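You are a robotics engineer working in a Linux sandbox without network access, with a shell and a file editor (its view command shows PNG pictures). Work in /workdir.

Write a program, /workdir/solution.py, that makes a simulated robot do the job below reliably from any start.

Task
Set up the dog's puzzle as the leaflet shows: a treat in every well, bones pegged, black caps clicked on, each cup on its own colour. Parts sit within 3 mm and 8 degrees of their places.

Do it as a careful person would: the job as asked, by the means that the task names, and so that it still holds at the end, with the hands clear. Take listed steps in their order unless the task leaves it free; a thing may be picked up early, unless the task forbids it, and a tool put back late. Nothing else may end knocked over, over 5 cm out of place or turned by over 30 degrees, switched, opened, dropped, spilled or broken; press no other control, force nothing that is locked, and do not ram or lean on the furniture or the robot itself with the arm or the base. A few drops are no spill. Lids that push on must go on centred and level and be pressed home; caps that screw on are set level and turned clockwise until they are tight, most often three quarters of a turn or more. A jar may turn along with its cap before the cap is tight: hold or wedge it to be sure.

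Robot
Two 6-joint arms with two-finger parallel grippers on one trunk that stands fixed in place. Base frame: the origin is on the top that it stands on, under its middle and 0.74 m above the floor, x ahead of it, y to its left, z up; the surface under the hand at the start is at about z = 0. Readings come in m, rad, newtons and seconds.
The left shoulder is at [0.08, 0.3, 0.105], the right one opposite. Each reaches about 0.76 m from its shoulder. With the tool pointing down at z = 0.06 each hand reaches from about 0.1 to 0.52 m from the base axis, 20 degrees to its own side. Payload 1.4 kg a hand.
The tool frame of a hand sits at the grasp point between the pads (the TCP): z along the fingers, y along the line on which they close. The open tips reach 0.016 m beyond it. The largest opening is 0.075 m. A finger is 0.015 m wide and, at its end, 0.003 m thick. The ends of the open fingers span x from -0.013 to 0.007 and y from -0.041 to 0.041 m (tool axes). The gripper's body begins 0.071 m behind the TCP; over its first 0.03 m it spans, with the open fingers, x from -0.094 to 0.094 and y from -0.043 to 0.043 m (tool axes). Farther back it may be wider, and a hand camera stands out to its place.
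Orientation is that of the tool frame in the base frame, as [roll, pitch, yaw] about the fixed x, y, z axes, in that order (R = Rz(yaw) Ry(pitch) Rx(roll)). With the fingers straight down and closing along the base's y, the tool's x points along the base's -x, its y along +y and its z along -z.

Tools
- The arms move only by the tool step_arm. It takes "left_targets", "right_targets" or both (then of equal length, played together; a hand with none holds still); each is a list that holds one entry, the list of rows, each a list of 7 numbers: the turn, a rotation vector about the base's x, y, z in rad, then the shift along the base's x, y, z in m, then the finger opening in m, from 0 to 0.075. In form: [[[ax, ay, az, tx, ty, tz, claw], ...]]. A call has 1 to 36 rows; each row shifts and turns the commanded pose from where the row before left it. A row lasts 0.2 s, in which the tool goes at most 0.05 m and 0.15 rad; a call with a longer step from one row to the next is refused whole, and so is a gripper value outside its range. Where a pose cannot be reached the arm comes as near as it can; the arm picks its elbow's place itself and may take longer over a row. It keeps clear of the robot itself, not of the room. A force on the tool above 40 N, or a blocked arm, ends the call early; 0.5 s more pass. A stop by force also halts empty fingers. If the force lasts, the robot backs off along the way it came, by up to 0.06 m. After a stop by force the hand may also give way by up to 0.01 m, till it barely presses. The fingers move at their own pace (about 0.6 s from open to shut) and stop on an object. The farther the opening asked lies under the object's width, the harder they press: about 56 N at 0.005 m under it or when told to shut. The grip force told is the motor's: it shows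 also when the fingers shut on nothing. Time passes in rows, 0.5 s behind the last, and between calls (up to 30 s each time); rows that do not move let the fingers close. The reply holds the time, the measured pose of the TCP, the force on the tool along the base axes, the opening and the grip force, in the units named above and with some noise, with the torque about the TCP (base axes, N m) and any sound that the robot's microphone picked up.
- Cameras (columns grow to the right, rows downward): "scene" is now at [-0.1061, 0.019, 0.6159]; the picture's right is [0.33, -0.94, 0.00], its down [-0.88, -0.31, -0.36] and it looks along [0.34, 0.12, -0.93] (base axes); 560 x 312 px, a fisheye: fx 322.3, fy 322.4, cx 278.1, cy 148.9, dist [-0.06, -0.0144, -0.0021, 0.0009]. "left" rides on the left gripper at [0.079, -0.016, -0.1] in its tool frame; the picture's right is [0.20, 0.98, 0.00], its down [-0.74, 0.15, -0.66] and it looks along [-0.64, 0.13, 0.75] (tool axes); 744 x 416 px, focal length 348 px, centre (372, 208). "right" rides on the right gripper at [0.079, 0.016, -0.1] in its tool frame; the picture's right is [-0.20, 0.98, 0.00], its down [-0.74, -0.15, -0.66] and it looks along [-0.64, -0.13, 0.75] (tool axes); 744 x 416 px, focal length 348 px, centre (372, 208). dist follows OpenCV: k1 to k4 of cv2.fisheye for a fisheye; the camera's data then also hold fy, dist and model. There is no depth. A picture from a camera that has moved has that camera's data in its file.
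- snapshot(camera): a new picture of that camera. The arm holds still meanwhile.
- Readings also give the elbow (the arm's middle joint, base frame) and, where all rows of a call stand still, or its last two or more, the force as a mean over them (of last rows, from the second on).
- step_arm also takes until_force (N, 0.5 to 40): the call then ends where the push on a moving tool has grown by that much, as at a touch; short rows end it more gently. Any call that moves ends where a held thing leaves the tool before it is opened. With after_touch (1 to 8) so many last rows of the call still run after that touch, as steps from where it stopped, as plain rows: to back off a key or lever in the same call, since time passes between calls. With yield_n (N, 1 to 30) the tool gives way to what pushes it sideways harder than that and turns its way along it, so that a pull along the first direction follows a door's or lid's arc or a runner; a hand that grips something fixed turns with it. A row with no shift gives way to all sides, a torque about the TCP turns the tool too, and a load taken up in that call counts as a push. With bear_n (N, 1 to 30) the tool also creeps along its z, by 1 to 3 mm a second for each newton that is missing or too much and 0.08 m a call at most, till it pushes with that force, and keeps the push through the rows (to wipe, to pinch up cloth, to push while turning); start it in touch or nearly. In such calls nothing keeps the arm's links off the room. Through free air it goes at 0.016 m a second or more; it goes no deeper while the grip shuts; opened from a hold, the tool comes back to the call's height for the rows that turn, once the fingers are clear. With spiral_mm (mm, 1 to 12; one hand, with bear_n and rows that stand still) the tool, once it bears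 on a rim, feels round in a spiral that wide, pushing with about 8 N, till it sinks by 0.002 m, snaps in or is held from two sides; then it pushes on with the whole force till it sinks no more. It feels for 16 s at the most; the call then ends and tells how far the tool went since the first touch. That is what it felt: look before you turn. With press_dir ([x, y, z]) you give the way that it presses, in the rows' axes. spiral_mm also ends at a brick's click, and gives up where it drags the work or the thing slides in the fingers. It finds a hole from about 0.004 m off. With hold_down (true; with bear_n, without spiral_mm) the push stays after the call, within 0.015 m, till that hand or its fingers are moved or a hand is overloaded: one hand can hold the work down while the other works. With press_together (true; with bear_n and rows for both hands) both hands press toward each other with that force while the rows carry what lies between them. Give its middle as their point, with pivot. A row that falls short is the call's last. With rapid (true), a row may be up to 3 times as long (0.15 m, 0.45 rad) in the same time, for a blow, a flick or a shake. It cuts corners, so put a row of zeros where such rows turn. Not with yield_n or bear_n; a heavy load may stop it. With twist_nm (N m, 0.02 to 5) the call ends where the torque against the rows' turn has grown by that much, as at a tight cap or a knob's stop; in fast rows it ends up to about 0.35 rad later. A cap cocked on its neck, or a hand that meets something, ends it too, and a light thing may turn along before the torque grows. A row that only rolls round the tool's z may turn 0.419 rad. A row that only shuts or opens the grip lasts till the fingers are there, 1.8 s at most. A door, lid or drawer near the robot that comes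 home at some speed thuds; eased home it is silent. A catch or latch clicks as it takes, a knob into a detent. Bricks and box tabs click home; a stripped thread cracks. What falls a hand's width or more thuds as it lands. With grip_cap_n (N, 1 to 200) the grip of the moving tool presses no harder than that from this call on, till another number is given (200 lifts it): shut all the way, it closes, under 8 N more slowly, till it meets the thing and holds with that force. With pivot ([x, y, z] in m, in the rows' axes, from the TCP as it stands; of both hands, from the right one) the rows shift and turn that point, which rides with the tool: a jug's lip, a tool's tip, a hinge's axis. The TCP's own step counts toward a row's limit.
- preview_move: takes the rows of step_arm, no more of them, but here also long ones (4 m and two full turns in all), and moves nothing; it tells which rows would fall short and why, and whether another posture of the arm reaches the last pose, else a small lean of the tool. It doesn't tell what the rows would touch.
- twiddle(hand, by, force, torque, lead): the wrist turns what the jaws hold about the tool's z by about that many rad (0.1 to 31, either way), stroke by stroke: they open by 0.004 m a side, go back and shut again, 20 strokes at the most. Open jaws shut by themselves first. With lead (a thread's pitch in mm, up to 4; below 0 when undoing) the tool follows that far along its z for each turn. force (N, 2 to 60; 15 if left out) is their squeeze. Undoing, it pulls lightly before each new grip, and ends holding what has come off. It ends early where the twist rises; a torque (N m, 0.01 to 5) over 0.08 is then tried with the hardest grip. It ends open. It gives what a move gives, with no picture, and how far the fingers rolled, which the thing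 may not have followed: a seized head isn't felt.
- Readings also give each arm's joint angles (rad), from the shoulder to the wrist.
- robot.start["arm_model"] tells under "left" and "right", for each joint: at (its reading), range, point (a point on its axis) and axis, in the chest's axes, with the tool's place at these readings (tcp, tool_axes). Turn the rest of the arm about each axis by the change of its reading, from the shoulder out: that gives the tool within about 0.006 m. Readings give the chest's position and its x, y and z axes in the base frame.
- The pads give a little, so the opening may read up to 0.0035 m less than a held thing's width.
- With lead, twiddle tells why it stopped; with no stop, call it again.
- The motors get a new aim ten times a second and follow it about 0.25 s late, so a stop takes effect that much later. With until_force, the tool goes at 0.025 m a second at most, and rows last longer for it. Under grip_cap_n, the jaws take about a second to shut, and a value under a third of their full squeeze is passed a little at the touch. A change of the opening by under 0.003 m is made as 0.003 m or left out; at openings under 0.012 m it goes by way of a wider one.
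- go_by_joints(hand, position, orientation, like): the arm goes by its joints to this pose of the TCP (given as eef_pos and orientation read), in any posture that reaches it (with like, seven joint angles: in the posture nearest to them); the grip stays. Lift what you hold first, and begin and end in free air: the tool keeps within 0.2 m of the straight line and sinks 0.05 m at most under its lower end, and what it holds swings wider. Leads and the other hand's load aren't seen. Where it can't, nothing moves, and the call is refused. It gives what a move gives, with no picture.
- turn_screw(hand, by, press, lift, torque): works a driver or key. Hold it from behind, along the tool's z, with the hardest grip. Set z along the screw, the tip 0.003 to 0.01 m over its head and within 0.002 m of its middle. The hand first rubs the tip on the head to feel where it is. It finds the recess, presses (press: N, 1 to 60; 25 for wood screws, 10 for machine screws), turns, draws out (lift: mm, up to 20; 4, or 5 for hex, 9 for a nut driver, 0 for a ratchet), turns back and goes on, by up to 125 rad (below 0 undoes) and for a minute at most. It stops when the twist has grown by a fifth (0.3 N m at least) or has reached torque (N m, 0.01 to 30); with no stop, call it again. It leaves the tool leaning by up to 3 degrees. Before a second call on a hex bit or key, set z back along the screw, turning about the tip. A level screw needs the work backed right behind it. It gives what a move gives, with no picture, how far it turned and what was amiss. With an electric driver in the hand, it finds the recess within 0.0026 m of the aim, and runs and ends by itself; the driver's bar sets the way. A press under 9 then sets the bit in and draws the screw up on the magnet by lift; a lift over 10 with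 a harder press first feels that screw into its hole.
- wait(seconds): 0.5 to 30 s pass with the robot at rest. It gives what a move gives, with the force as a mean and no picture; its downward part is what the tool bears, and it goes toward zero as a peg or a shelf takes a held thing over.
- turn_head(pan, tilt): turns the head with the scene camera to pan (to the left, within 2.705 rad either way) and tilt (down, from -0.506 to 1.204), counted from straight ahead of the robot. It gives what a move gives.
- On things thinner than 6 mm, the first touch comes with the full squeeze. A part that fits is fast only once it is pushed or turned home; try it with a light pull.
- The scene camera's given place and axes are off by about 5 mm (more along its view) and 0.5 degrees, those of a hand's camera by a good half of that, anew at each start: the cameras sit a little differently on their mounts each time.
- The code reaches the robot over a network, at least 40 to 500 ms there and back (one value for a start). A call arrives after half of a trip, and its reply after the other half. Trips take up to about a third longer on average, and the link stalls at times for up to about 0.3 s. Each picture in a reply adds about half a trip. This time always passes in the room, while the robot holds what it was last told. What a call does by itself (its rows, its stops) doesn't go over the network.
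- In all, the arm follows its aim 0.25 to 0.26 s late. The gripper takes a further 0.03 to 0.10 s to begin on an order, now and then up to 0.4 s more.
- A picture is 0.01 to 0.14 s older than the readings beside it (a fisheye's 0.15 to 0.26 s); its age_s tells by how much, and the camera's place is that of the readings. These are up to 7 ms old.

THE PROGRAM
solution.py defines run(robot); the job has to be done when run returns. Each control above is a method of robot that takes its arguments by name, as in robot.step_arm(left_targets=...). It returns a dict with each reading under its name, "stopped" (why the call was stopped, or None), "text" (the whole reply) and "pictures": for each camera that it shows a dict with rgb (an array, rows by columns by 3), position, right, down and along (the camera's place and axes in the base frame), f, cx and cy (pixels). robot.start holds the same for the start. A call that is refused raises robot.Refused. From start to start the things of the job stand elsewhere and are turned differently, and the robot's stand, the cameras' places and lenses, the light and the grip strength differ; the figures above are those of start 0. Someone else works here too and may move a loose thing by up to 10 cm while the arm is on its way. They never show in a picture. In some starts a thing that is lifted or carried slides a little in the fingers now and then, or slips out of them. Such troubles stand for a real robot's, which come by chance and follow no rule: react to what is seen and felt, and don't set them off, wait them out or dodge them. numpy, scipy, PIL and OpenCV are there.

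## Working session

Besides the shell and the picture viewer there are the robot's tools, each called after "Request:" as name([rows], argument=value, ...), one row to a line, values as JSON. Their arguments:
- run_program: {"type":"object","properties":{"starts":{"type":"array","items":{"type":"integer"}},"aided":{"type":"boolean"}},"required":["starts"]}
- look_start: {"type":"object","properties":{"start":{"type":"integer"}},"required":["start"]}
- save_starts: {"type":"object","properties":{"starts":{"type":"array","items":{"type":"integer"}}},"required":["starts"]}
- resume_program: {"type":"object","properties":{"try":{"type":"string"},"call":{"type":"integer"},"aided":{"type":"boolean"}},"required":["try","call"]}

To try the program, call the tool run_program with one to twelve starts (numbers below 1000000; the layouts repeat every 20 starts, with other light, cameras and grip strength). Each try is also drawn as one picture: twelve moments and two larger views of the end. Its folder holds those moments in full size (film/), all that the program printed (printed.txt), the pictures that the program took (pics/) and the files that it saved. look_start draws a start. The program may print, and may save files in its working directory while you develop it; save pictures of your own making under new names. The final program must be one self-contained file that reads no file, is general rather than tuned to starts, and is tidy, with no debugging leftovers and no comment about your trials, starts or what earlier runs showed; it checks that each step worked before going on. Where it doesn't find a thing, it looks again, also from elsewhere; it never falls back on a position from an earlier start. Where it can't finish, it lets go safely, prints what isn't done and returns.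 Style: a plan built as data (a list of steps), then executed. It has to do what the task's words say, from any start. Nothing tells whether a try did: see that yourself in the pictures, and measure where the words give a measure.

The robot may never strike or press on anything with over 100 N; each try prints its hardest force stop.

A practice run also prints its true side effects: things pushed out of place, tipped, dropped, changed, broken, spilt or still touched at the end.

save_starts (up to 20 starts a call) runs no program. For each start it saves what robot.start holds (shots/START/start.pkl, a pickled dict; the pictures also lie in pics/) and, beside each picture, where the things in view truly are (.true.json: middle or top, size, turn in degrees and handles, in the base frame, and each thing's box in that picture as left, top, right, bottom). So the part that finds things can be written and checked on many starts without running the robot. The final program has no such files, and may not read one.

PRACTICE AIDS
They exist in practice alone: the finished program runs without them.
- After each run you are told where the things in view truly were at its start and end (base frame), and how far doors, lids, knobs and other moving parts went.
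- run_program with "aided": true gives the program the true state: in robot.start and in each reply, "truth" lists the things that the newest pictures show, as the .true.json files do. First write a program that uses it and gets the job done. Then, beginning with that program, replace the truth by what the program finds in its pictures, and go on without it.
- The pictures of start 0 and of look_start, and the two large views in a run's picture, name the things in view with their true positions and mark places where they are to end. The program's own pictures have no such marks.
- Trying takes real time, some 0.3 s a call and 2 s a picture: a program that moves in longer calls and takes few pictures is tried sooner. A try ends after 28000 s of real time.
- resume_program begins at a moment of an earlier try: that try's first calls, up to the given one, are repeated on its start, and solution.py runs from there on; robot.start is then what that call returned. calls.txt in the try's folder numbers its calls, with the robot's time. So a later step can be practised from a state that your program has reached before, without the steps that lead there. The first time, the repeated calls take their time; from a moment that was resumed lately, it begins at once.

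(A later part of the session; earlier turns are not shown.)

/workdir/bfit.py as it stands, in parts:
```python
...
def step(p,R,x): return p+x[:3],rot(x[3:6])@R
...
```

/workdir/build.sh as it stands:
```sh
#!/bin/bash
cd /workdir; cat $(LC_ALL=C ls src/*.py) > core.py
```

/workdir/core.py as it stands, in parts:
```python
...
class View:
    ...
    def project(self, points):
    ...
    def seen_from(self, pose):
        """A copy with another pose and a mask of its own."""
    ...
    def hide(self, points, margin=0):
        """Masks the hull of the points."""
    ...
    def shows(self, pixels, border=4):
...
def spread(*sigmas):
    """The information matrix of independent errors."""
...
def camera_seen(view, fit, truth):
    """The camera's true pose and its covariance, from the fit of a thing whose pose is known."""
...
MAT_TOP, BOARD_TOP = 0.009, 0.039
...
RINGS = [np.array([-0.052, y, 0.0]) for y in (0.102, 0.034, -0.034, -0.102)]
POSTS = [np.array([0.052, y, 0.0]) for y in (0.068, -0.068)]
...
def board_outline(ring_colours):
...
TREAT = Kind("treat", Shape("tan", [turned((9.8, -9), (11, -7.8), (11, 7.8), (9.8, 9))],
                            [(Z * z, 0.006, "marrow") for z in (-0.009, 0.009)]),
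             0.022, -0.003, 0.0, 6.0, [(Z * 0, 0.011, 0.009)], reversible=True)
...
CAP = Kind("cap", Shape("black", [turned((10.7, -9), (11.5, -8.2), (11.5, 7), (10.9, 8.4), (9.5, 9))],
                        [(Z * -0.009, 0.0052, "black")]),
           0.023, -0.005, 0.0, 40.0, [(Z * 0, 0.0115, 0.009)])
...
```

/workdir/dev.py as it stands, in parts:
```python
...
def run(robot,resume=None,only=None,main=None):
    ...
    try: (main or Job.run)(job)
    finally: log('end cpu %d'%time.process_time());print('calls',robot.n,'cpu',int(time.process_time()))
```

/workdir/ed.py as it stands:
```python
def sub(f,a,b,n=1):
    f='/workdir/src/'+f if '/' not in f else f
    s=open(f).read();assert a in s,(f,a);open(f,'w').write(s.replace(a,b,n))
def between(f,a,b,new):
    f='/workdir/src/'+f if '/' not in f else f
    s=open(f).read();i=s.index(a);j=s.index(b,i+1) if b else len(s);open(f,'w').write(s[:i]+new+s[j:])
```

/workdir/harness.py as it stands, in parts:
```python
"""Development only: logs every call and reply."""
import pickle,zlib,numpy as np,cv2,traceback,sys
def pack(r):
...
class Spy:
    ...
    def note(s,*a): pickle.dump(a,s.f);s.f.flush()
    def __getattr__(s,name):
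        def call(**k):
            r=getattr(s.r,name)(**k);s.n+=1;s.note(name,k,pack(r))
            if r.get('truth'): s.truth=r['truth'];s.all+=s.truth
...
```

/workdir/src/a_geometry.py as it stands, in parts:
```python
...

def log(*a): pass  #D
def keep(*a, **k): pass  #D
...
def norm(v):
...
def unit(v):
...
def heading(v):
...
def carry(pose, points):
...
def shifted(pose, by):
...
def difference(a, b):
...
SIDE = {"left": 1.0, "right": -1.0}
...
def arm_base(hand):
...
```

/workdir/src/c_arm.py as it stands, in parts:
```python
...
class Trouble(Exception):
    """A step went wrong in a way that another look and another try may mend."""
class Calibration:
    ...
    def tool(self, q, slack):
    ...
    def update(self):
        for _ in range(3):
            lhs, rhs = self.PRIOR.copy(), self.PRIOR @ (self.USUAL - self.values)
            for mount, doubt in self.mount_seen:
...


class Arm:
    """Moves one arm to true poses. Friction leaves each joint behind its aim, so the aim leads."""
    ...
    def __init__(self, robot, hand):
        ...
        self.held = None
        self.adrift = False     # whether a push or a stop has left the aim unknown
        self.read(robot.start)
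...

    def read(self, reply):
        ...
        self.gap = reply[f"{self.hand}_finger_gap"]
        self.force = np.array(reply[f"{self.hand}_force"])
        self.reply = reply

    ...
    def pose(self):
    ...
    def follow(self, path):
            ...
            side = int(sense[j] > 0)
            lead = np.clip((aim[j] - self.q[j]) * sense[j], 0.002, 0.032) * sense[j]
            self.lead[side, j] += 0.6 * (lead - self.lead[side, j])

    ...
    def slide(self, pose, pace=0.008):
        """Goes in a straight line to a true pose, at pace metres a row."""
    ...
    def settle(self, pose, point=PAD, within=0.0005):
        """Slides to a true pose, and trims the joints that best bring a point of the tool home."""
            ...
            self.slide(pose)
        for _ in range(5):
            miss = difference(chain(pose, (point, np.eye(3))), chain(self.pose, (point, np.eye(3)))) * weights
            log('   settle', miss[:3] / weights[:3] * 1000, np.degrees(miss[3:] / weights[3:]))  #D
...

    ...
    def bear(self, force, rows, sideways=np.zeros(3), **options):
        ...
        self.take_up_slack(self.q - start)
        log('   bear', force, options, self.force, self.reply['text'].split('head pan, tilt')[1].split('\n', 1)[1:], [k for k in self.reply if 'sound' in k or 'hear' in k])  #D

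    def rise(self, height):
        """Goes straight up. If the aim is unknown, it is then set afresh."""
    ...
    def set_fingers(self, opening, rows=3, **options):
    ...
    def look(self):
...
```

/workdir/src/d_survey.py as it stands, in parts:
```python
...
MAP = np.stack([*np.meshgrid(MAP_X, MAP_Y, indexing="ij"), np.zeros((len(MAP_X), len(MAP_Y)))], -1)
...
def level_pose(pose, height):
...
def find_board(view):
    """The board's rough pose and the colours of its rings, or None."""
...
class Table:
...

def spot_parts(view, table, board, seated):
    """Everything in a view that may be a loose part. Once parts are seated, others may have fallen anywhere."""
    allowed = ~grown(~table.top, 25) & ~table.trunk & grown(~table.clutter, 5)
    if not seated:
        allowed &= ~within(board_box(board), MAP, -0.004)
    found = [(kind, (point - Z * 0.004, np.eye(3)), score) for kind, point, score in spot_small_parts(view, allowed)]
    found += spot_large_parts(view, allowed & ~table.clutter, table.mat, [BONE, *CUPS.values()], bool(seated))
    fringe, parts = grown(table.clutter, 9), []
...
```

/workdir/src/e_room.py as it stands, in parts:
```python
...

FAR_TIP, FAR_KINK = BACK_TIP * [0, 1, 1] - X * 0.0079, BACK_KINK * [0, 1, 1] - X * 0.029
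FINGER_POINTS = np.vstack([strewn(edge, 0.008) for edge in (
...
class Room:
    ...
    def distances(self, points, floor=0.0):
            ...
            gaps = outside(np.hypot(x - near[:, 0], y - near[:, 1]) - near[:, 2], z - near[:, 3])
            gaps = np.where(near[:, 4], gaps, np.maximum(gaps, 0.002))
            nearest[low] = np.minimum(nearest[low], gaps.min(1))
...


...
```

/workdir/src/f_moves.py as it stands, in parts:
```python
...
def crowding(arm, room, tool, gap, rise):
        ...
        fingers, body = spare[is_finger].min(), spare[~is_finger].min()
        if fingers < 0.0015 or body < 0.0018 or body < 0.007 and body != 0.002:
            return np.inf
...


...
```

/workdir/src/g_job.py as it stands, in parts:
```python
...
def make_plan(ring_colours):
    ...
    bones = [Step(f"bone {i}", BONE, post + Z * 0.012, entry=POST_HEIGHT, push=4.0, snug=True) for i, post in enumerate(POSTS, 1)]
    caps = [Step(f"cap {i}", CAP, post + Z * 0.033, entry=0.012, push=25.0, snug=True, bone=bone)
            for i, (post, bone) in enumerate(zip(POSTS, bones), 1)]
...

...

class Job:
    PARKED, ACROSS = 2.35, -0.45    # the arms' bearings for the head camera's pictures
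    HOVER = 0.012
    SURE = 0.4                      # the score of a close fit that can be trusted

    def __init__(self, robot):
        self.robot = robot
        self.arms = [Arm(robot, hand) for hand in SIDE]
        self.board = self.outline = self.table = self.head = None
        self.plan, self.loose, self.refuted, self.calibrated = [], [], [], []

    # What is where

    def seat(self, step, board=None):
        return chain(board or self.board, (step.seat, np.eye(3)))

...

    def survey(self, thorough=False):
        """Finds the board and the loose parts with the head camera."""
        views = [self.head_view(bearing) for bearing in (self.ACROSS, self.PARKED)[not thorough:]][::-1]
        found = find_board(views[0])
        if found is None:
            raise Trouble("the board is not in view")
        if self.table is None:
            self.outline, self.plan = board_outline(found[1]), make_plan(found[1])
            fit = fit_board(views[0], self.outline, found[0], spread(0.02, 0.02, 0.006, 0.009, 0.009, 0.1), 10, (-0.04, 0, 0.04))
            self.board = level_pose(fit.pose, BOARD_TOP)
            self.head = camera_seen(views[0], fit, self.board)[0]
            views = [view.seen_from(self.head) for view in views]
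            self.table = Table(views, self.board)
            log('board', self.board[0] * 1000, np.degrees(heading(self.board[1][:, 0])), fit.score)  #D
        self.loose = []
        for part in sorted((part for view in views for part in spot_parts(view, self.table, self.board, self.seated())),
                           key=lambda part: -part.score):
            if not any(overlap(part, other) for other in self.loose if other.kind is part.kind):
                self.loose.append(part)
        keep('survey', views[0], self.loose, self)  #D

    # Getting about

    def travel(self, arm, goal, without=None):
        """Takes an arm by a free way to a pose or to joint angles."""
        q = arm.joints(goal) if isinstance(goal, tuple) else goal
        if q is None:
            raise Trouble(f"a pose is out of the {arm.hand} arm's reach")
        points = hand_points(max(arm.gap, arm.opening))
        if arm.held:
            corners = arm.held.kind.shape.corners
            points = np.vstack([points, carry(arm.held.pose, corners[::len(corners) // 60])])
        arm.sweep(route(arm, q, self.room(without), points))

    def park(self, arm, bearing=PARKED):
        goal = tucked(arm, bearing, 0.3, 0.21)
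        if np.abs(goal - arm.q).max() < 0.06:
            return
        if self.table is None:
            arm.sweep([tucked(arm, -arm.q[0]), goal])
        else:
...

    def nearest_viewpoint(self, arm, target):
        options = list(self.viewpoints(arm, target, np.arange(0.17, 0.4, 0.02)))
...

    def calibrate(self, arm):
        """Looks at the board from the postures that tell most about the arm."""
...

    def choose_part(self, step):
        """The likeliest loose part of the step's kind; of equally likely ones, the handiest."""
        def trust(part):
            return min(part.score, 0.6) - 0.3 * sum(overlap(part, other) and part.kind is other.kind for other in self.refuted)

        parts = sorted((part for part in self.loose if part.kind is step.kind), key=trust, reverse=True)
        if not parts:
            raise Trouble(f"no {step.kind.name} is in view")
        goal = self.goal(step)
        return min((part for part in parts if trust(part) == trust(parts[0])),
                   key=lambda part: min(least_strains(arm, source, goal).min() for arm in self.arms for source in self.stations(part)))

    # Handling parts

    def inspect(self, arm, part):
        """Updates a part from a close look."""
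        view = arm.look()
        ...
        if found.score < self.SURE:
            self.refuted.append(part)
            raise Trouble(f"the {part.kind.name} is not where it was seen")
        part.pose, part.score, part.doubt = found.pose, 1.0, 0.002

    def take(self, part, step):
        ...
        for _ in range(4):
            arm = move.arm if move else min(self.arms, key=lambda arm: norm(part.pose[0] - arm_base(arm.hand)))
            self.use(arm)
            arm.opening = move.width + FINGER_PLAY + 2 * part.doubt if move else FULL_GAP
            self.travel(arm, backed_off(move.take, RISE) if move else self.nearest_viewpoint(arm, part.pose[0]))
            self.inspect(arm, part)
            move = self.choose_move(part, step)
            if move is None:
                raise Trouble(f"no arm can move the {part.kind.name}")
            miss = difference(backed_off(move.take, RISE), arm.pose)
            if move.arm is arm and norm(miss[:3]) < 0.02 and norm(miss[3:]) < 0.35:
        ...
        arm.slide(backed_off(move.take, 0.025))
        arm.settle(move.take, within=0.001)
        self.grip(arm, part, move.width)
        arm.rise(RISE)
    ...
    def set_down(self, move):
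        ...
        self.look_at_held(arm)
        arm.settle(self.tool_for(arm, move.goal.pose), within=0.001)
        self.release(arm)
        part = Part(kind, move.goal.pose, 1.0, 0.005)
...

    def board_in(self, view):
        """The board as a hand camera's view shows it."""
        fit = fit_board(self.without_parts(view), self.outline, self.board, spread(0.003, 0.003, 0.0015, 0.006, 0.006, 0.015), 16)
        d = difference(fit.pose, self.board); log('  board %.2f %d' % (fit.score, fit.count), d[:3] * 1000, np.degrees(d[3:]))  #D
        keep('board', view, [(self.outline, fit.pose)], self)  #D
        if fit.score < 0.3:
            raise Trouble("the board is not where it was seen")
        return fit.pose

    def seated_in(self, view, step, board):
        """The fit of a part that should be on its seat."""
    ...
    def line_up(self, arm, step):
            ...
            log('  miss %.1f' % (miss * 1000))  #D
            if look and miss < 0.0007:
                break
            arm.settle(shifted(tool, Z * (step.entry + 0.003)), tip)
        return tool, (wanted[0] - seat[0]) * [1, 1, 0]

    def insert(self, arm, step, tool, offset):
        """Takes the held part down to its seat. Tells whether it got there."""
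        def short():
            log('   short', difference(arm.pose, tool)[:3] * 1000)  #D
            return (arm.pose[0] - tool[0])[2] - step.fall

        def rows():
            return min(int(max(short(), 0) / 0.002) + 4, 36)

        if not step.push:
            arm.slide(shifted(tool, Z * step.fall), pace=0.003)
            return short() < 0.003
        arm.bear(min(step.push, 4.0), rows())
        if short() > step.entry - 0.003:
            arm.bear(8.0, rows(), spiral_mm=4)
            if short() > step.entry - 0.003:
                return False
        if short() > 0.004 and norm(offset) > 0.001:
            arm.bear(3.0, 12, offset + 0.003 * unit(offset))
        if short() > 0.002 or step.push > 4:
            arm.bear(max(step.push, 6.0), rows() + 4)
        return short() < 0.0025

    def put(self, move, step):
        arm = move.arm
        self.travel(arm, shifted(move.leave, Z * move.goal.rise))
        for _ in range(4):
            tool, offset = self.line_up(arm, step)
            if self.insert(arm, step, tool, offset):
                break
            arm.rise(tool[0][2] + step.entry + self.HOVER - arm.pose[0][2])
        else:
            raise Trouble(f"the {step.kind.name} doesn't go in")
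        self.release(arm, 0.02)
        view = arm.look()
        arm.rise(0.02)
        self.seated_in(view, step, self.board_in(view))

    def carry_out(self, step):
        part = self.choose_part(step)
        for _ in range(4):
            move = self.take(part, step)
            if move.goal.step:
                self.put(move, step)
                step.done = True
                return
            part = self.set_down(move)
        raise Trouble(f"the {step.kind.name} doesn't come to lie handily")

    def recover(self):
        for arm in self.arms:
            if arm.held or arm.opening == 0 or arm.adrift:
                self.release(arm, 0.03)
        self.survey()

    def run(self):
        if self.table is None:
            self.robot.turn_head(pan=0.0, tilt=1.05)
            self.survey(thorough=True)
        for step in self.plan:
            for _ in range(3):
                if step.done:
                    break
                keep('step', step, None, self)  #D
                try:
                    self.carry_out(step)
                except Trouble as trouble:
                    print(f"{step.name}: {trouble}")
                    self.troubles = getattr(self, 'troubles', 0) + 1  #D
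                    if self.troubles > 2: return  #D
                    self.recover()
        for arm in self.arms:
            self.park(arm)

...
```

View /workdir/runs/015_start0/film.png

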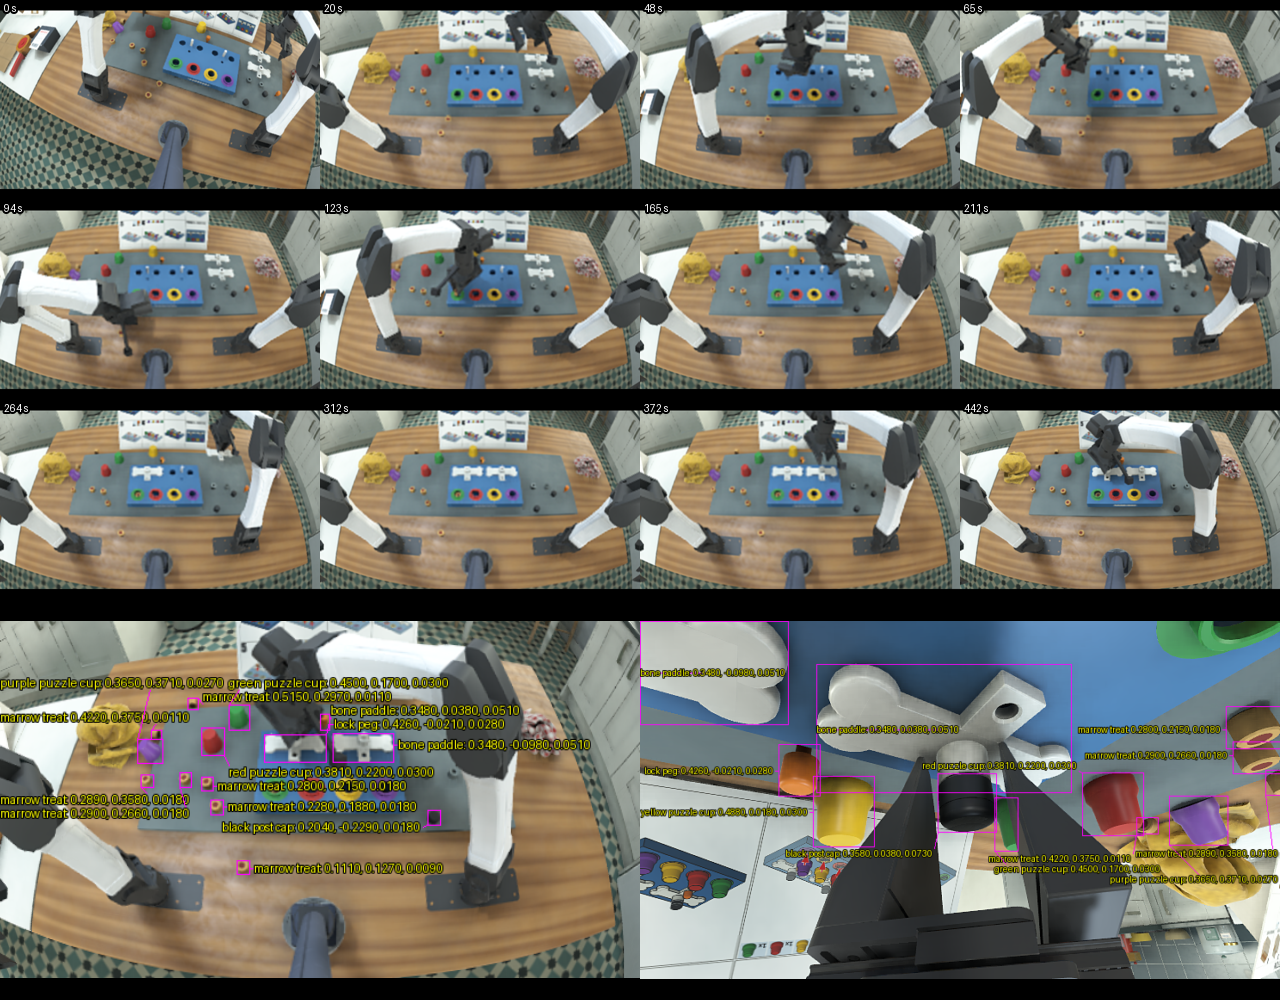

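```bash
cd /workdir && cat > /tmp/e2.py <<'E'
import sys;sys.path.insert(0,'/workdir')
from ed import *
sub('c_arm.py','0.002, 0.032)','0.002, 0.045)')
sub('c_arm.py','''        self.force = np.array(reply[f"{self.hand}_force"])
''','''        self.force = np.array(reply[f"{self.hand}_force"])  #D
        self.heard += str(reply.get("heard", ""))
''')
sub('c_arm.py','''        self.adrift = False     #''','''        self.heard = ""
        self.adrift = False     #''')
sub('c_arm.py',"for _ in range(5):\n            miss","for _ in range(3):\n            miss")
sub('c_arm.py',", [k for k in self.reply if 'sound' in k or 'hear' in k])",")")
sub('d_survey.py','''def spot_parts(view, table, board, seated):
    """Everything in a view that may be a loose part. Once parts are seated, others may have fallen anywhere."""''','''def spot_parts(view, table, board, seated, untouched):
    """Everything in a view that may be a loose part. Once parts have been handled, they may have fallen anywhere."""''')
sub('d_survey.py','    if not seated:\n','    if untouched:\n')
sub('d_survey.py','bool(seated))','not untouched)')
sub('e_room.py','np.maximum(gaps, 0.002))','np.maximum(gaps, SHADOW_ROOM))')
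sub('e_room.py','FAR_TIP, FAR_KINK =','SHADOW_ROOM = 0.004     # the least room that is reckoned round a thing which may not be there\nFAR_TIP, FAR_KINK =')
sub('f_moves.py','if fingers < 0.0015 or body < 0.0018 or body < 0.007 and body != 0.002:','if fingers < 0.0015 or body < SHADOW_ROOM:')
sub('g_job.py','post + Z * 0.033, entry=0.012, push=25.0','post + Z * 0.034, entry=0.011, push=20.0')
between('g_job.py','class Job:','    # What is where','''class Job:
    PARKED, ACROSS = 2.35, -0.45    # the arms' bearings for the head camera's pictures
    HOVER = 0.012
    SURE = 0.4                      # the score of a fit that can be trusted
    ATTEMPTS = 10

    def __init__(self, robot):
        self.robot = robot
        self.arms = [Arm(robot, hand) for hand in SIDE]
        self.board = self.outline = self.table = self.head = None
        self.plan, self.loose, self.refuted, self.calibrated = [], [], [], []
        self.move = None            # the move for which a part was last taken
        self.stale = True           # whether things may have moved since the last survey

''')
between('g_job.py','    def survey(self','    # Getting about','''    def survey(self, thorough=False):
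        """Finds the board and the loose parts with the head camera."""
        if self.table is None:
            self.robot.turn_head(pan=0.0, tilt=1.05)
        views = [self.head_view(bearing) for bearing in (self.ACROSS, self.PARKED)[not thorough:]][::-1]
        if self.table is None:
            self.learn_table(views)
            views = [view.seen_from(self.head) for view in views]
        else:
            self.find_board_again(views[0])
        self.loose, self.stale = [], False
        for part in sorted((part for view in views for part in self.spot(view)), key=lambda part: -part.score):
            if not any(overlap(part, other) for other in self.loose if other.kind is part.kind):
                self.loose.append(part)
        keep('survey', views[0], self.loose, self)  #D

    def learn_table(self, views):
        found = find_board(views[0])
        if found is None:
            raise Trouble("the board is not in view")
        self.outline = board_outline(found[1])
        fit = fit_board(views[0], self.outline, found[0], spread(0.02, 0.02, 0.006, 0.009, 0.009, 0.1), 10, (-0.04, 0, 0.04))
        self.board = level_pose(fit.pose, BOARD_TOP)
        self.head = camera_seen(views[0], fit, self.board)[0]
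        self.table = Table([view.seen_from(self.head) for view in views], self.board)
        self.plan = make_plan(found[1])
        log('board', self.board[0] * 1000, np.degrees(heading(self.board[1][:, 0])), fit.score)  #D

    def find_board_again(self, view):
        """Follows the board if it has been shifted."""
        view, prior = self.without_parts(view), spread(0.05, 0.05, 0.0005, 0.003, 0.003, 0.2)
        here = fit_board(view, self.outline, self.board, prior, 4)
        if here.score < self.SURE:
            there = fit_board(view, self.outline, self.board, prior, 64, np.arange(-0.4, 0.41, 0.05))
            here = max(here, there, key=lambda fit: fit.score)
        d = difference(here.pose, self.board); log(' board again %.2f' % here.score, d[:3] * 1000, np.degrees(d[3:]))  #D
        if here.score > self.SURE and norm(carry(here.pose, POSTS + RINGS) - carry(self.board, POSTS + RINGS)).max() > 0.003:
            self.board = level_pose(here.pose, BOARD_TOP)

    def spot(self, view):
        """The parts that a view may show; a spot where a close look found nothing counts for less."""
        parts = spot_parts(view, self.table, self.board, self.seated(), untouched=self.move is None)
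        for part in parts:
            part.score *= 0.5 ** sum(overlap(part, other) and part.kind is other.kind for other in self.refuted)
        return parts

    def search(self, kind):
        """Looks over the table with the hand cameras, first at doubtful spots, till a part of this kind shows."""
        hints = sorted((part for part in self.loose if part.kind is kind), key=lambda part: -part.score)
        grid = MAP[::20, ::20][(self.table.top & ~self.table.trunk)[::20, ::20]]
        grid = grid[np.minimum(*(norm(grid - arm_base(hand)) for hand in SIDE)) < 0.56]
        targets = np.vstack([part.pose[0] for part in hints] + sorted(grid, key=lambda point: norm(point - self.board[0])))
        while len(targets):
            target, targets = targets[0], targets[1:]
            arm = self.nearest_arm(target)
            q = self.viewpoint(arm, target, 0.22)
            if q is None:
                continue
            self.use(arm)
            self.travel(arm, q)
            view = arm.look()
            spots = sorted((part for part in self.spot(view) if part.kind is kind and norm(part.pose[0] - view.pose[0]) < 0.4),
                           key=lambda part: -part.score)
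            keep('survey', view, spots, self)  #D
            for spot in spots[:4]:
                part = measure(view, spot, 0.012, self.table, self.board)
                log('  search %.2f %.2f' % (spot.score, part.score), part.pose[0] * 1000)  #D
                if part.score > self.SURE and not any(overlap(part, other) for other in self.seated() if other.kind is kind):
                    self.loose = [other for other in self.loose if not overlap(part, other)] + [part]
                    return
            targets = targets[~view.shows(view.project(targets), border=30) | (norm(targets - view.pose[0]) > 0.33)]

''')
between('g_job.py','    def nearest_viewpoint','    def calibrate','''    def viewpoint(self, arm, target, least=0.17):
        """The joints for a close look at a point, or None."""
        options = self.viewpoints(arm, target, np.arange(least, 0.42, 0.02))
        return min(options, key=lambda option: option[1] + 0.02 * abs(option[0][5]), default=[None])[0]

    def nearest_arm(self, point):
        return min(self.arms, key=lambda arm: norm(point - arm_base(arm.hand)))

''')
sub('g_job.py','''            arm = move.arm if move else min(self.arms, key=lambda arm: norm(part.pose[0] - arm_base(arm.hand)))''','''            arm = move.arm if move else self.nearest_arm(part.pose[0])''')
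sub('g_job.py','self.nearest_viewpoint(arm, part.pose[0])','self.viewpoint(arm, part.pose[0])')
between('g_job.py','    def choose_part','    # Handling parts','''    def choose_part(self, step):
        """The handiest of the likeliest loose parts of the step's kind. Looks again, and from elsewhere, if there is none."""
        def likely():
            return [part for part in self.loose if part.kind is step.kind and part.score > self.SURE]

        if not likely():
            self.survey(thorough=True)
        if not likely():
            self.search(step.kind)
        if not likely():
            raise Trouble(f"no {step.kind.name} is to be seen")
        goal, least = self.goal(step), min(0.6, max(part.score for part in likely()))
        return min((part for part in likely() if part.score >= least),
                   key=lambda part: min(least_strains(arm, source, goal).min() for arm in self.arms for source in self.stations(part)))

''')
sub('g_job.py','''            self.refuted.append(part)
''','''            self.refuted.append(part)
            self.loose.remove(part)
''')
sub('g_job.py','''            if move is None:
''','''            if move is None:
                self.refuted.append(part)
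''')
sub('g_job.py','''        arm.settle(move.take, within=0.001)
''','''        arm.settle(move.take, within=0.0015)
        self.move = move
''')
sub('g_job.py','''        arm.settle(self.tool_for(arm, move.goal.pose), within=0.001)
''','''        tool = self.tool_for(arm, move.goal.pose)
        arm.slide(shifted(tool, Z * 0.015))
        arm.settle(tool, within=0.0015)
''')
between('g_job.py','    def board_in','    def seated_in','''    def board_in(self, view):
        """The board as a hand camera's view shows it."""
        fit = fit_board(self.without_parts(view), self.outline, self.board, spread(0.003, 0.003, 0.0015, 0.006, 0.006, 0.015), 16)
        d = difference(fit.pose, self.board); log('  board %.2f %d' % (fit.score, fit.count), d[:3] * 1000, np.degrees(d[3:]))  #D
        keep('board', view, [(self.outline, fit.pose)], self)  #D
        if fit.score < 0.3:
            raise Trouble("the board is not where it was seen")
        return fit.pose

''')
sub('g_job.py','''            if look and miss < 0.0007:
                break
            arm.settle(shifted(tool, Z * (step.entry + 0.003)), tip)''','''            if look and miss < 0.001:
                break
            arm.settle(shifted(tool, Z * (step.entry + 0.003)), tip, within=0.0007 if step.snug else 0.0012)''')
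between('g_job.py','    def insert(self','    def put(self','''    def insert(self, arm, step, tool, offset):
        """Takes the held part down to its seat. Tells whether it got there."""
        def short():
            return (arm.pose[0] - tool[0])[2] - step.fall

        def bear(force, *more, **options):
            log('   short', difference(arm.pose, tool)[:3] * 1000)  #D
            arm.bear(force, min(int(max(short(), 0.008) / 0.002) + 3, 36), *more, **options)
            log('   then ', difference(arm.pose, tool)[:3] * 1000)  #D

        if not step.push:
            arm.slide(shifted(tool, Z * step.fall), pace=0.003)
            return short() < 0.003
        arm.heard = ""
        bear(min(step.push, 4.0))
        if short() > step.entry - 0.004:
            bear(8.0, spiral_mm=4)
            if short() > step.entry - 0.005:
                return False
        if short() > 0.004 and norm(offset) > 0.001:
            bear(3.0, offset + 0.003 * unit(offset))
        if step.kind is CAP:
            for force in (step.push, 30.0, 30.0):
                if "snap" not in arm.heard:
                    bear(force)
            bear(1.0)
            return "snap" in arm.heard or short() < 0.0
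        if short() > 0.002:
            bear(step.push + 3.0)
        return short() < 0.003

    def check(self, arm, step):
        """Whether the hand's camera shows the step's part on its seat."""
        view = arm.look()
        masked = view.seen_from(view.pose)
        if step.kind is not TREAT:
            masked.hide(carry(self.seat(step), step.kind.shape.corners), margin=3)
        board = self.board_in(masked)
        fit = self.seated_in(view, step, board)
        miss = difference(fit.pose, self.seat(step, board))
        return fit.score > 0.3 and norm(miss[:2]) < 0.003 and abs(miss[2]) < 0.003 and (step.kind.round or abs(miss[5]) < 0.2)

''')
between('g_job.py','''        self.release(arm, 0.02)''',None,'''        self.release(arm, 0.02)
        step.done = self.check(arm, step)
        arm.rise(0.02)
        if not step.done:
            self.travel(arm, self.viewpoint(arm, self.seat(step)[0]))
            step.done = self.check(arm, step)
        if not step.done:
            raise Trouble(f"the {step.kind.name} is not on its seat")

    # Going through the plan

    def carry_out(self, step):
        keep('step', step, None, self)  #D
        part = self.choose_part(step)
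        for _ in range(4):
            move = self.take(part, step)
            if move.goal.step:
                return self.put(move, step)
            part = self.set_down(move)
        raise Trouble(f"the {step.kind.name} doesn't come to lie handily")

    def let_go(self):
        """Frees the hands; a part that is still held goes back where it was taken."""
        for arm in self.arms:
            if arm.opening == 0 and (arm.held is None or arm.gap < self.move.width - 0.006):
                arm.held = None
                arm.set_fingers(self.move.width + FINGER_PLAY)
            if arm.adrift or arm.pose[0][2] < 0.1:
                arm.rise(RISE)
            if arm.held:
                self.set_down(Move(0.0, arm, self.move.grasp, self.move.source, self.move.source))

    def attempt(self, step=None):
        """Carries out a step, or just gets its bearings; looks and tries again where that goes wrong."""
        for _ in range(self.ATTEMPTS):
            try:
                if self.stale:
                    self.let_go()
                    self.survey(thorough=self.table is None)
                if step:
                    self.carry_out(step)
                return True
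            except (Trouble, self.robot.Refused) as trouble:
                print(f"{step.name if step else 'survey'}: {trouble}")
                self.stale = True
                self.troubles = getattr(self, 'troubles', 0) + 1  #D
                if self.troubles > MOST_TROUBLES: return False  #D
        return False

    def run(self):
        if self.attempt():
            all(self.attempt(step) for step in self.plan if not step.done)
        left = [step.name for step in self.plan if not step.done]
        if left or not self.plan:
            print("Not done:", ", ".join(left) or "everything")
        try:
            self.let_go()
            for arm in self.arms:
                self.park(arm)
        except (Trouble, self.robot.Refused) as trouble:
            print(f"The arms are not parked: {trouble}")


def run(robot):
    Job(robot).run()
''')
sub('a_geometry.py','def log(*a)','MOST_TROUBLES = 8  #D\ndef log(*a)')
sub('/workdir/harness.py','r=getattr(s.r,name)(**k);s.n+=1;s.note(name,k,pack(r))','t=time.time();r=getattr(s.r,name)(**k);s.n+=1;s.note(name,k,pack({**r,"wall":(t,time.time())}))')
sub('/workdir/harness.py','import pickle,','import time,pickle,')
sub('/workdir/dev.py',"print('calls',robot.n,'cpu',int(time.process_time()))","print('calls',robot.n,'cpu',int(time.process_time()),'MB',__import__('resource').getrusage(0).ru_maxrss//1024)")
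E
python3 /tmp/e2.py && ./build.sh && python3 -c "import core" && cat > solution.py <<'E'
import sys;sys.path.insert(0,'/workdir')
import dev
def only(plan):
    del plan[:7]
    return plan
def run(robot): dev.run(robot,only=only)
E
cat sv.py | head -40; cat t2.py | head -40
```

```text
"""offline survey test"""
from kv import *
from surv import views_of
from harness import load
class R: pass
def job_of(run):
    r=R();r.start=load(run)[0][2];job=Job(r);V,T=views_of(run);it=iter(V);job.head_view=lambda b:next(it);job.survey(True)
    for a in job.arms: a.q=tucked(a,2.35,.3,.21)
    return job,V,T
if __name__=='__main__':
  ims=[]
  for run in sys.argv[1:]:
    job,V,T=job_of(run);K=job.loose
    tr={id(p) for p in K for t in T if kind_of(t) is p.kind and norm(p.pose[0][:2]-t['centre'][:2])<.028}
    print(run,len(job.table.boxes),' | '.join(' '.join('%d%s'%(p.score*100,'' if id(p) in tr else '?') for p in [p for p in K if p.kind is k][:KIT[k]+2]) for k in KIT))
    v=V[1].seen_from(job.head);im=tile(('survey',0,packed(v),K,None,None))
    for m,c in ((job.table.clutter,(0,0,255)),(within(job.table.mat,MAP),(0,255,0))):
        for ct in cv2.findContours(np.uint8(m),cv2.RETR_LIST,cv2.CHAIN_APPROX_NONE)[0]: cv2.polylines(im,[np.int32(v.project(MAP[ct[:,0,1],ct[:,0,0]]+Z*.005)*1.33)],True,c,1)
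    ims.append(im)
  sheet(ims[:6],2)
from dev import *
from surv import views_of
from harness import load,unpack
class R: pass
run=sys.argv[1];r=R();r.start=load(run)[0][2];job=Job(r);V,T=views_of(run);V=iter(V)
job.head_view=lambda b:next(V)
job.survey(True)
for a in job.arms: a.q=tucked(a,2.35,.3,.21)
for s in job.plan:
    p=job.choose_part(s);m=job.choose_move(p,s)
    if m is None:
        print(s.name,p.pose[0]*1000,p.score,[(o.kind.name,o.pose[0]*1000,round(o.score,2)) for o in job.loose if o is not p and o.score>.22 and norm(o.pose[0]-p.pose[0])<.06],'clutter',min(norm(np.array(job.table.columns)[:,:2]-p.pose[0][:2])))
        src=job.stations(p)[0];print([min(src.hold(a,g)[0] for g in range(len(src.grasps.costs))) for a in job.arms],[src.strains(a).min() for a in job.arms])
    job.loose.remove(p);s.done=True
```

```bash
cd /workdir && cat > /tmp/e3.py <<'E'
import sys;sys.path.insert(0,'/workdir')
from ed import *
between('g_job.py','''            if arm.opening == 0 and (arm.held''','''            if arm.held:
                self.set_down(Move''','''            if arm.opening == 0 and (arm.held is None or arm.gap < self.move.width - 0.006):
                self.release(arm, 0.03, self.move.width)
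            if arm.adrift:
                arm.rise(0.03)
''')
between('g_job.py','    def release(self','    def look_at_held','''    def release(self, arm, rise=RISE, width=0.0):
        arm.held = None
        arm.set_fingers(max(arm.gap, width) + FINGER_PLAY)
        arm.rise(rise)

''')
E
python3 /tmp/e3.py && ./build.sh && python3 -c "import core"
```

```text
(no output)
```

Request:
run_program(starts=[0,2,3,4], aided=true)

```text
start 0: the program ran to its end; ended at 740 s after 277 calls; force stops 0; side effects: none; picture: runs/016_start0/film.png
truly, at the start (base frame, m): marrow treat middle [0.111, 0.127, 0.009], turned 135.0 degrees; marrow treat middle [0.168, 0.105, 0.013], turned -76.0 degrees; marrow treat middle [0.228, 0.188, 0.018], turned -128.0 degrees; marrow treat middle [0.28, 0.215, 0.018], turned 166.0 degrees; marrow treat middle [0.515, 0.297, 0.011], turned 96.0 degrees; marrow treat middle [0.289, 0.358, 0.018], turned -173.0 degrees; marrow treat middle [0.422, 0.375, 0.011], turned 178.0 degrees; marrow treat middle [0.29, 0.266, 0.018], turned -47.0 degrees; green puzzle cup middle [0.45, 0.17, 0.03], turned -90.0 degrees; red puzzle cup middle [0.381, 0.22, 0.03], turned 21.0 degrees; yellow puzzle cup middle [0.488, 0.018, 0.03], turned 1.0 degrees; purple puzzle cup middle [0.365, 0.371, 0.027], turned 114.0 degrees; bone paddle middle [0.455, -0.28, 0.021], turned -90.0 degrees; lock peg middle [0.426, -0.021, 0.028], turned 149.0 degrees; bone paddle middle [0.37, -0.28, 0.021], turned -90.0 degrees; lock peg middle [0.286, -0.375, 0.028], turned -60.0 degrees
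truly, at the end (base frame, m): marrow treat middle [0.111, 0.127, 0.009], turned 135.0 degrees; marrow treat middle [0.228, 0.188, 0.018], turned -128.0 degrees; marrow treat middle [0.28, 0.215, 0.018], turned 167.0 degrees; marrow treat middle [0.515, 0.297, 0.011], turned 96.0 degrees; marrow treat middle [0.289, 0.358, 0.018], turned -173.0 degrees; marrow treat middle [0.422, 0.375, 0.011], turned 178.0 degrees; marrow treat middle [0.29, 0.266, 0.018], turned -47.0 degrees; green puzzle cup middle [0.255, 0.072, 0.06], turned -121.0 degrees; red puzzle cup middle [0.255, 0.004, 0.06], turned -34.0 degrees; yellow puzzle cup middle [0.254, -0.063, 0.06], turned 18.0 degrees; purple puzzle cup middle [0.255, -0.132, 0.06], turned -22.0 degrees; bone paddle middle [0.348, -0.098, 0.051], turned -89.0 degrees; lock peg middle [0.327, -0.098, 0.046], turned 111.0 degrees; bone paddle middle [0.348, 0.039, 0.051], turned -91.0 degrees; lock peg middle [0.326, 0.038, 0.046], turned -40.0 degrees; black post cap middle [0.358, -0.098, 0.073], turned 51.0 degrees
bone 2: the bone is not where it was seen
calls 277 cpu 33 MB 183

start 2: the program ran to its end; ended at 649 s after 264 calls; force stops 0; side effects: none; picture: runs/016_start2/film.png
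truly, at the start (base frame, m): marrow treat middle [0.217, 0.166, 0.018], turned 50.0 degrees; marrow treat middle [0.273, 0.27, 0.018], turned 30.0 degrees; marrow treat middle [0.085, 0.128, 0.009], turned 174.0 degrees; marrow treat middle [0.129, 0.092, 0.009], turned -11.0 degrees; marrow treat middle [0.362, 0.34, 0.018], turned 41.0 degrees; marrow treat middle [0.318, 0.256, 0.018], turned -63.0 degrees; marrow treat middle [0.308, 0.203, 0.018], turned 44.0 degrees; marrow treat middle [0.293, 0.144, 0.018], turned -90.0 degrees; green puzzle cup middle [0.419, 0.176, 0.03], turned 28.0 degrees; red puzzle cup middle [0.467, 0.359, 0.03], turned -20.0 degrees; yellow puzzle cup middle [0.473, -0.007, 0.03], turned -157.0 degrees; purple puzzle cup middle [0.376, 0.27, 0.03], turned -109.0 degrees; bone paddle middle [0.494, -0.313, 0.021], turned -17.0 degrees; lock peg middle [0.472, -0.227, 0.028], turned 64.0 degrees; bone paddle middle [0.37, -0.28, 0.021], turned -90.0 degrees; lock peg middle [0.313, -0.388, 0.028], turned 89.0 degrees
truly, at the end (base frame, m): marrow treat middle [0.217, 0.166, 0.018], turned 50.0 degrees; marrow treat middle [0.273, 0.27, 0.018], turned 29.0 degrees; marrow treat middle [0.085, 0.128, 0.009], turned 174.0 degrees; marrow treat middle [0.129, 0.092, 0.009], turned -11.0 degrees; marrow treat middle [0.362, 0.34, 0.018], turned 41.0 degrees; marrow treat middle [0.318, 0.256, 0.018], turned -63.0 degrees; marrow treat middle [0.308, 0.203, 0.018], turned 44.0 degrees; green puzzle cup middle [0.255, 0.072, 0.06], turned 5.0 degrees; red puzzle cup middle [0.255, 0.004, 0.06], turned -91.0 degrees; yellow puzzle cup middle [0.255, -0.064, 0.06], turned -120.0 degrees; purple puzzle cup middle [0.255, -0.132,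 0.06], turned -163.0 degrees; bone paddle middle [0.348, -0.098, 0.051], turned -90.0 degrees; lock peg middle [0.327, -0.098, 0.046], turned 67.0 degrees; bone paddle middle [0.348, 0.039, 0.051], turned -91.0 degrees; lock peg middle [0.326, 0.038, 0.046], turned 109.0 degrees; black post cap middle [0.358, 0.038, 0.073], turned 16.0 degrees
calls 264 cpu 30 MB 182

start 3: the program ran to its end; ended at 2332 s after 598 calls; force stops 0; side effects: none; picture: runs/016_start3/film.png
truly, at the start (base frame, m): marrow treat middle [0.263, 0.205, 0.018], turned 177.0 degrees; marrow treat middle [0.264, 0.243, 0.018], turned -3.0 degrees; marrow treat middle [0.199, 0.188, 0.018], turned -173.0 degrees; marrow treat middle [0.129, 0.159, 0.009], turned -48.0 degrees; marrow treat middle [0.446, 0.322, 0.018], turned 179.0 degrees; marrow treat middle [0.289, 0.288, 0.018], turned 170.0 degrees; marrow treat middle [0.313, 0.33, 0.018], turned -144.0 degrees; marrow treat middle [0.293, 0.144, 0.018], turned -90.0 degrees; green puzzle cup middle [0.486, -0.122, 0.03], turned -6.0 degrees; red puzzle cup middle [0.45, 0.245, 0.03], turned -54.0 degrees; yellow puzzle cup middle [0.474, 0.072, 0.03], turned 120.0 degrees; purple puzzle cup middle [0.372, 0.195, 0.03], turned 131.0 degrees; bone paddle middle [0.408, -0.247, 0.021], turned 155.0 degrees; lock peg middle [0.422, -0.111, 0.028], turned -136.0 degrees; bone paddle middle [0.343, -0.384, 0.021], turned -48.0 degrees; lock peg middle [0.305, -0.29, 0.028], turned -90.0 degrees
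truly, at the end (base frame, m): marrow treat middle [0.263, 0.205, 0.018], turned 177.0 degrees; marrow treat middle [0.199, 0.188, 0.018], turned -173.0 degrees; marrow treat middle [0.129, 0.159, 0.009], turned -48.0 degrees; marrow treat middle [0.446, 0.322, 0.018], turned 179.0 degrees; marrow treat middle [0.289, 0.288, 0.018], turned 170.0 degrees; marrow treat middle [0.313, 0.33, 0.018], turned -144.0 degrees; marrow treat middle [0.293, 0.144, 0.018], turned -90.0 degrees; green puzzle cup middle [0.486, -0.122, 0.03], turned -6.0 degrees; red puzzle cup middle [0.45, 0.245, 0.03], turned -54.0 degrees; yellow puzzle cup middle [0.474, 0.072, 0.03], turned 120.0 degrees; purple puzzle cup middle [0.262, -0.14, 0.065], turned 94.0 degrees; bone paddle middle [0.348, 0.038, 0.051], turned -90.0 degrees; lock peg middle [0.326, 0.038, 0.046], turned -164.0 degrees; bone paddle middle [0.348, -0.099, 0.051], turned -90.0 degrees; lock peg middle [0.326, -0.098, 0.046], turned -85.0 degrees; black post cap middle [0.358, 0.038, 0.073], turned -18.0 degrees
cap 2: the cap is not where it was seen
cap 2: the left arm has no free way
purple cup: the purple cup is not on its seat
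purple cup: the purple cup is not where it was seen
purple cup: the purple cup is not where it was seen
purple cup: the right arm has no free way
purple cup: the right arm has no free way
purple cup: the right arm has no free way
purple cup: the right arm has no free way
Not done: purple cup, yellow cup, red cup, green cup
The arms are not parked: the right arm has no free way
calls 598 cpu 373 MB 194

start 4: the program ran to its end; ended at 561 s after 221 calls; force stops 0; side effects: puzzle treat1 is still touched; picture: runs/016_start4/film.png
truly, at the start (base frame, m): marrow treat middle [0.162, 0.194, 0.009], turned -17.0 degrees; marrow treat middle [0.23, 0.32, 0.018], turned 101.0 degrees; marrow treat middle [0.25, 0.261, 0.018], turned 64.0 degrees; marrow treat middle [0.324, 0.385, 0.018], turned -73.0 degrees; marrow treat middle [0.4, 0.283, 0.018], turned -178.0 degrees; marrow treat middle [0.298, 0.255, 0.018], turned -90.0 degrees; marrow treat middle [0.345, 0.283, 0.018], turned 130.0 degrees; green puzzle cup middle [0.464, 0.073, 0.03], turned 139.0 degrees; red puzzle cup middle [0.425, 0.397, 0.03], turned 151.0 degrees; yellow puzzle cup middle [0.344, 0.218, 0.03], turned 88.0 degrees; purple puzzle cup middle [0.519, 0.305, 0.026], turned 116.0 degrees; bone paddle middle [0.455, -0.23, 0.021], turned -90.0 degrees; lock peg middle [0.493, -0.058, 0.028], turned -71.0 degrees; bone paddle middle [0.37, -0.23, 0.021], turned -90.0 degrees; lock peg middle [0.297, -0.311, 0.028], turned -90.0 degrees; black post cap middle [0.149, -0.187, 0.009], turned 157.0 degrees
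truly, at the end (base frame, m): marrow treat middle [0.255, 0.12, 0.045], turned -55.0 degrees; marrow treat middle [0.239, 0.379, 0.04], turned 159.0 degrees; marrow treat middle [0.23, 0.32, 0.018], turned 101.0 degrees; marrow treat middle [0.25, 0.261, 0.018], turned 64.0 degrees; marrow treat middle [0.324, 0.385, 0.018], turned -73.0 degrees; marrow treat middle [0.192, 0.15, 0.02], turned 137.0 degrees; marrow treat middle [0.298, 0.254, 0.018], turned -90.0 degrees; green puzzle cup middle [0.464, 0.073, 0.03], turned 139.0 degrees; red puzzle cup middle [0.425, 0.397, 0.03], turned 151.0 degrees; yellow puzzle cup middle [0.344, 0.218, 0.03], turned 88.0 degrees; purple puzzle cup middle [0.52, 0.305, 0.026], turned 116.0 degrees; bone paddle middle [0.455, -0.23, 0.021], turned -90.0 degrees; lock peg middle [0.493, -0.058, 0.028], turned -71.0 degrees; bone paddle middle [0.37, -0.23, 0.021], turned -90.0 degrees; lock peg middle [0.297, -0.311, 0.028], turned -90.0 degrees; black post cap middle [0.149, -0.187, 0.009], turned 157.0 degrees
treat 8: the treat is not on its seat
treat 8: the treat is not on its seat
treat 8: the treat doesn't go in
treat 8: the treat is not on its seat
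treat 8: the treat is not where it was seen
treat 8: the treat doesn't go in
treat 8: the left arm stopped: out of reach
treat 8: the left arm stopped: out of reach
treat 8: the left arm stopped: out of reach
Not done: treat 8, bone 1, bone 2, cap 1, cap 2, peg 1, peg 2, purple cup, yellow cup, red cup, green cup
The arms are not parked: the left arm stopped: out of reach
calls 221 cpu 38 MB 183
```

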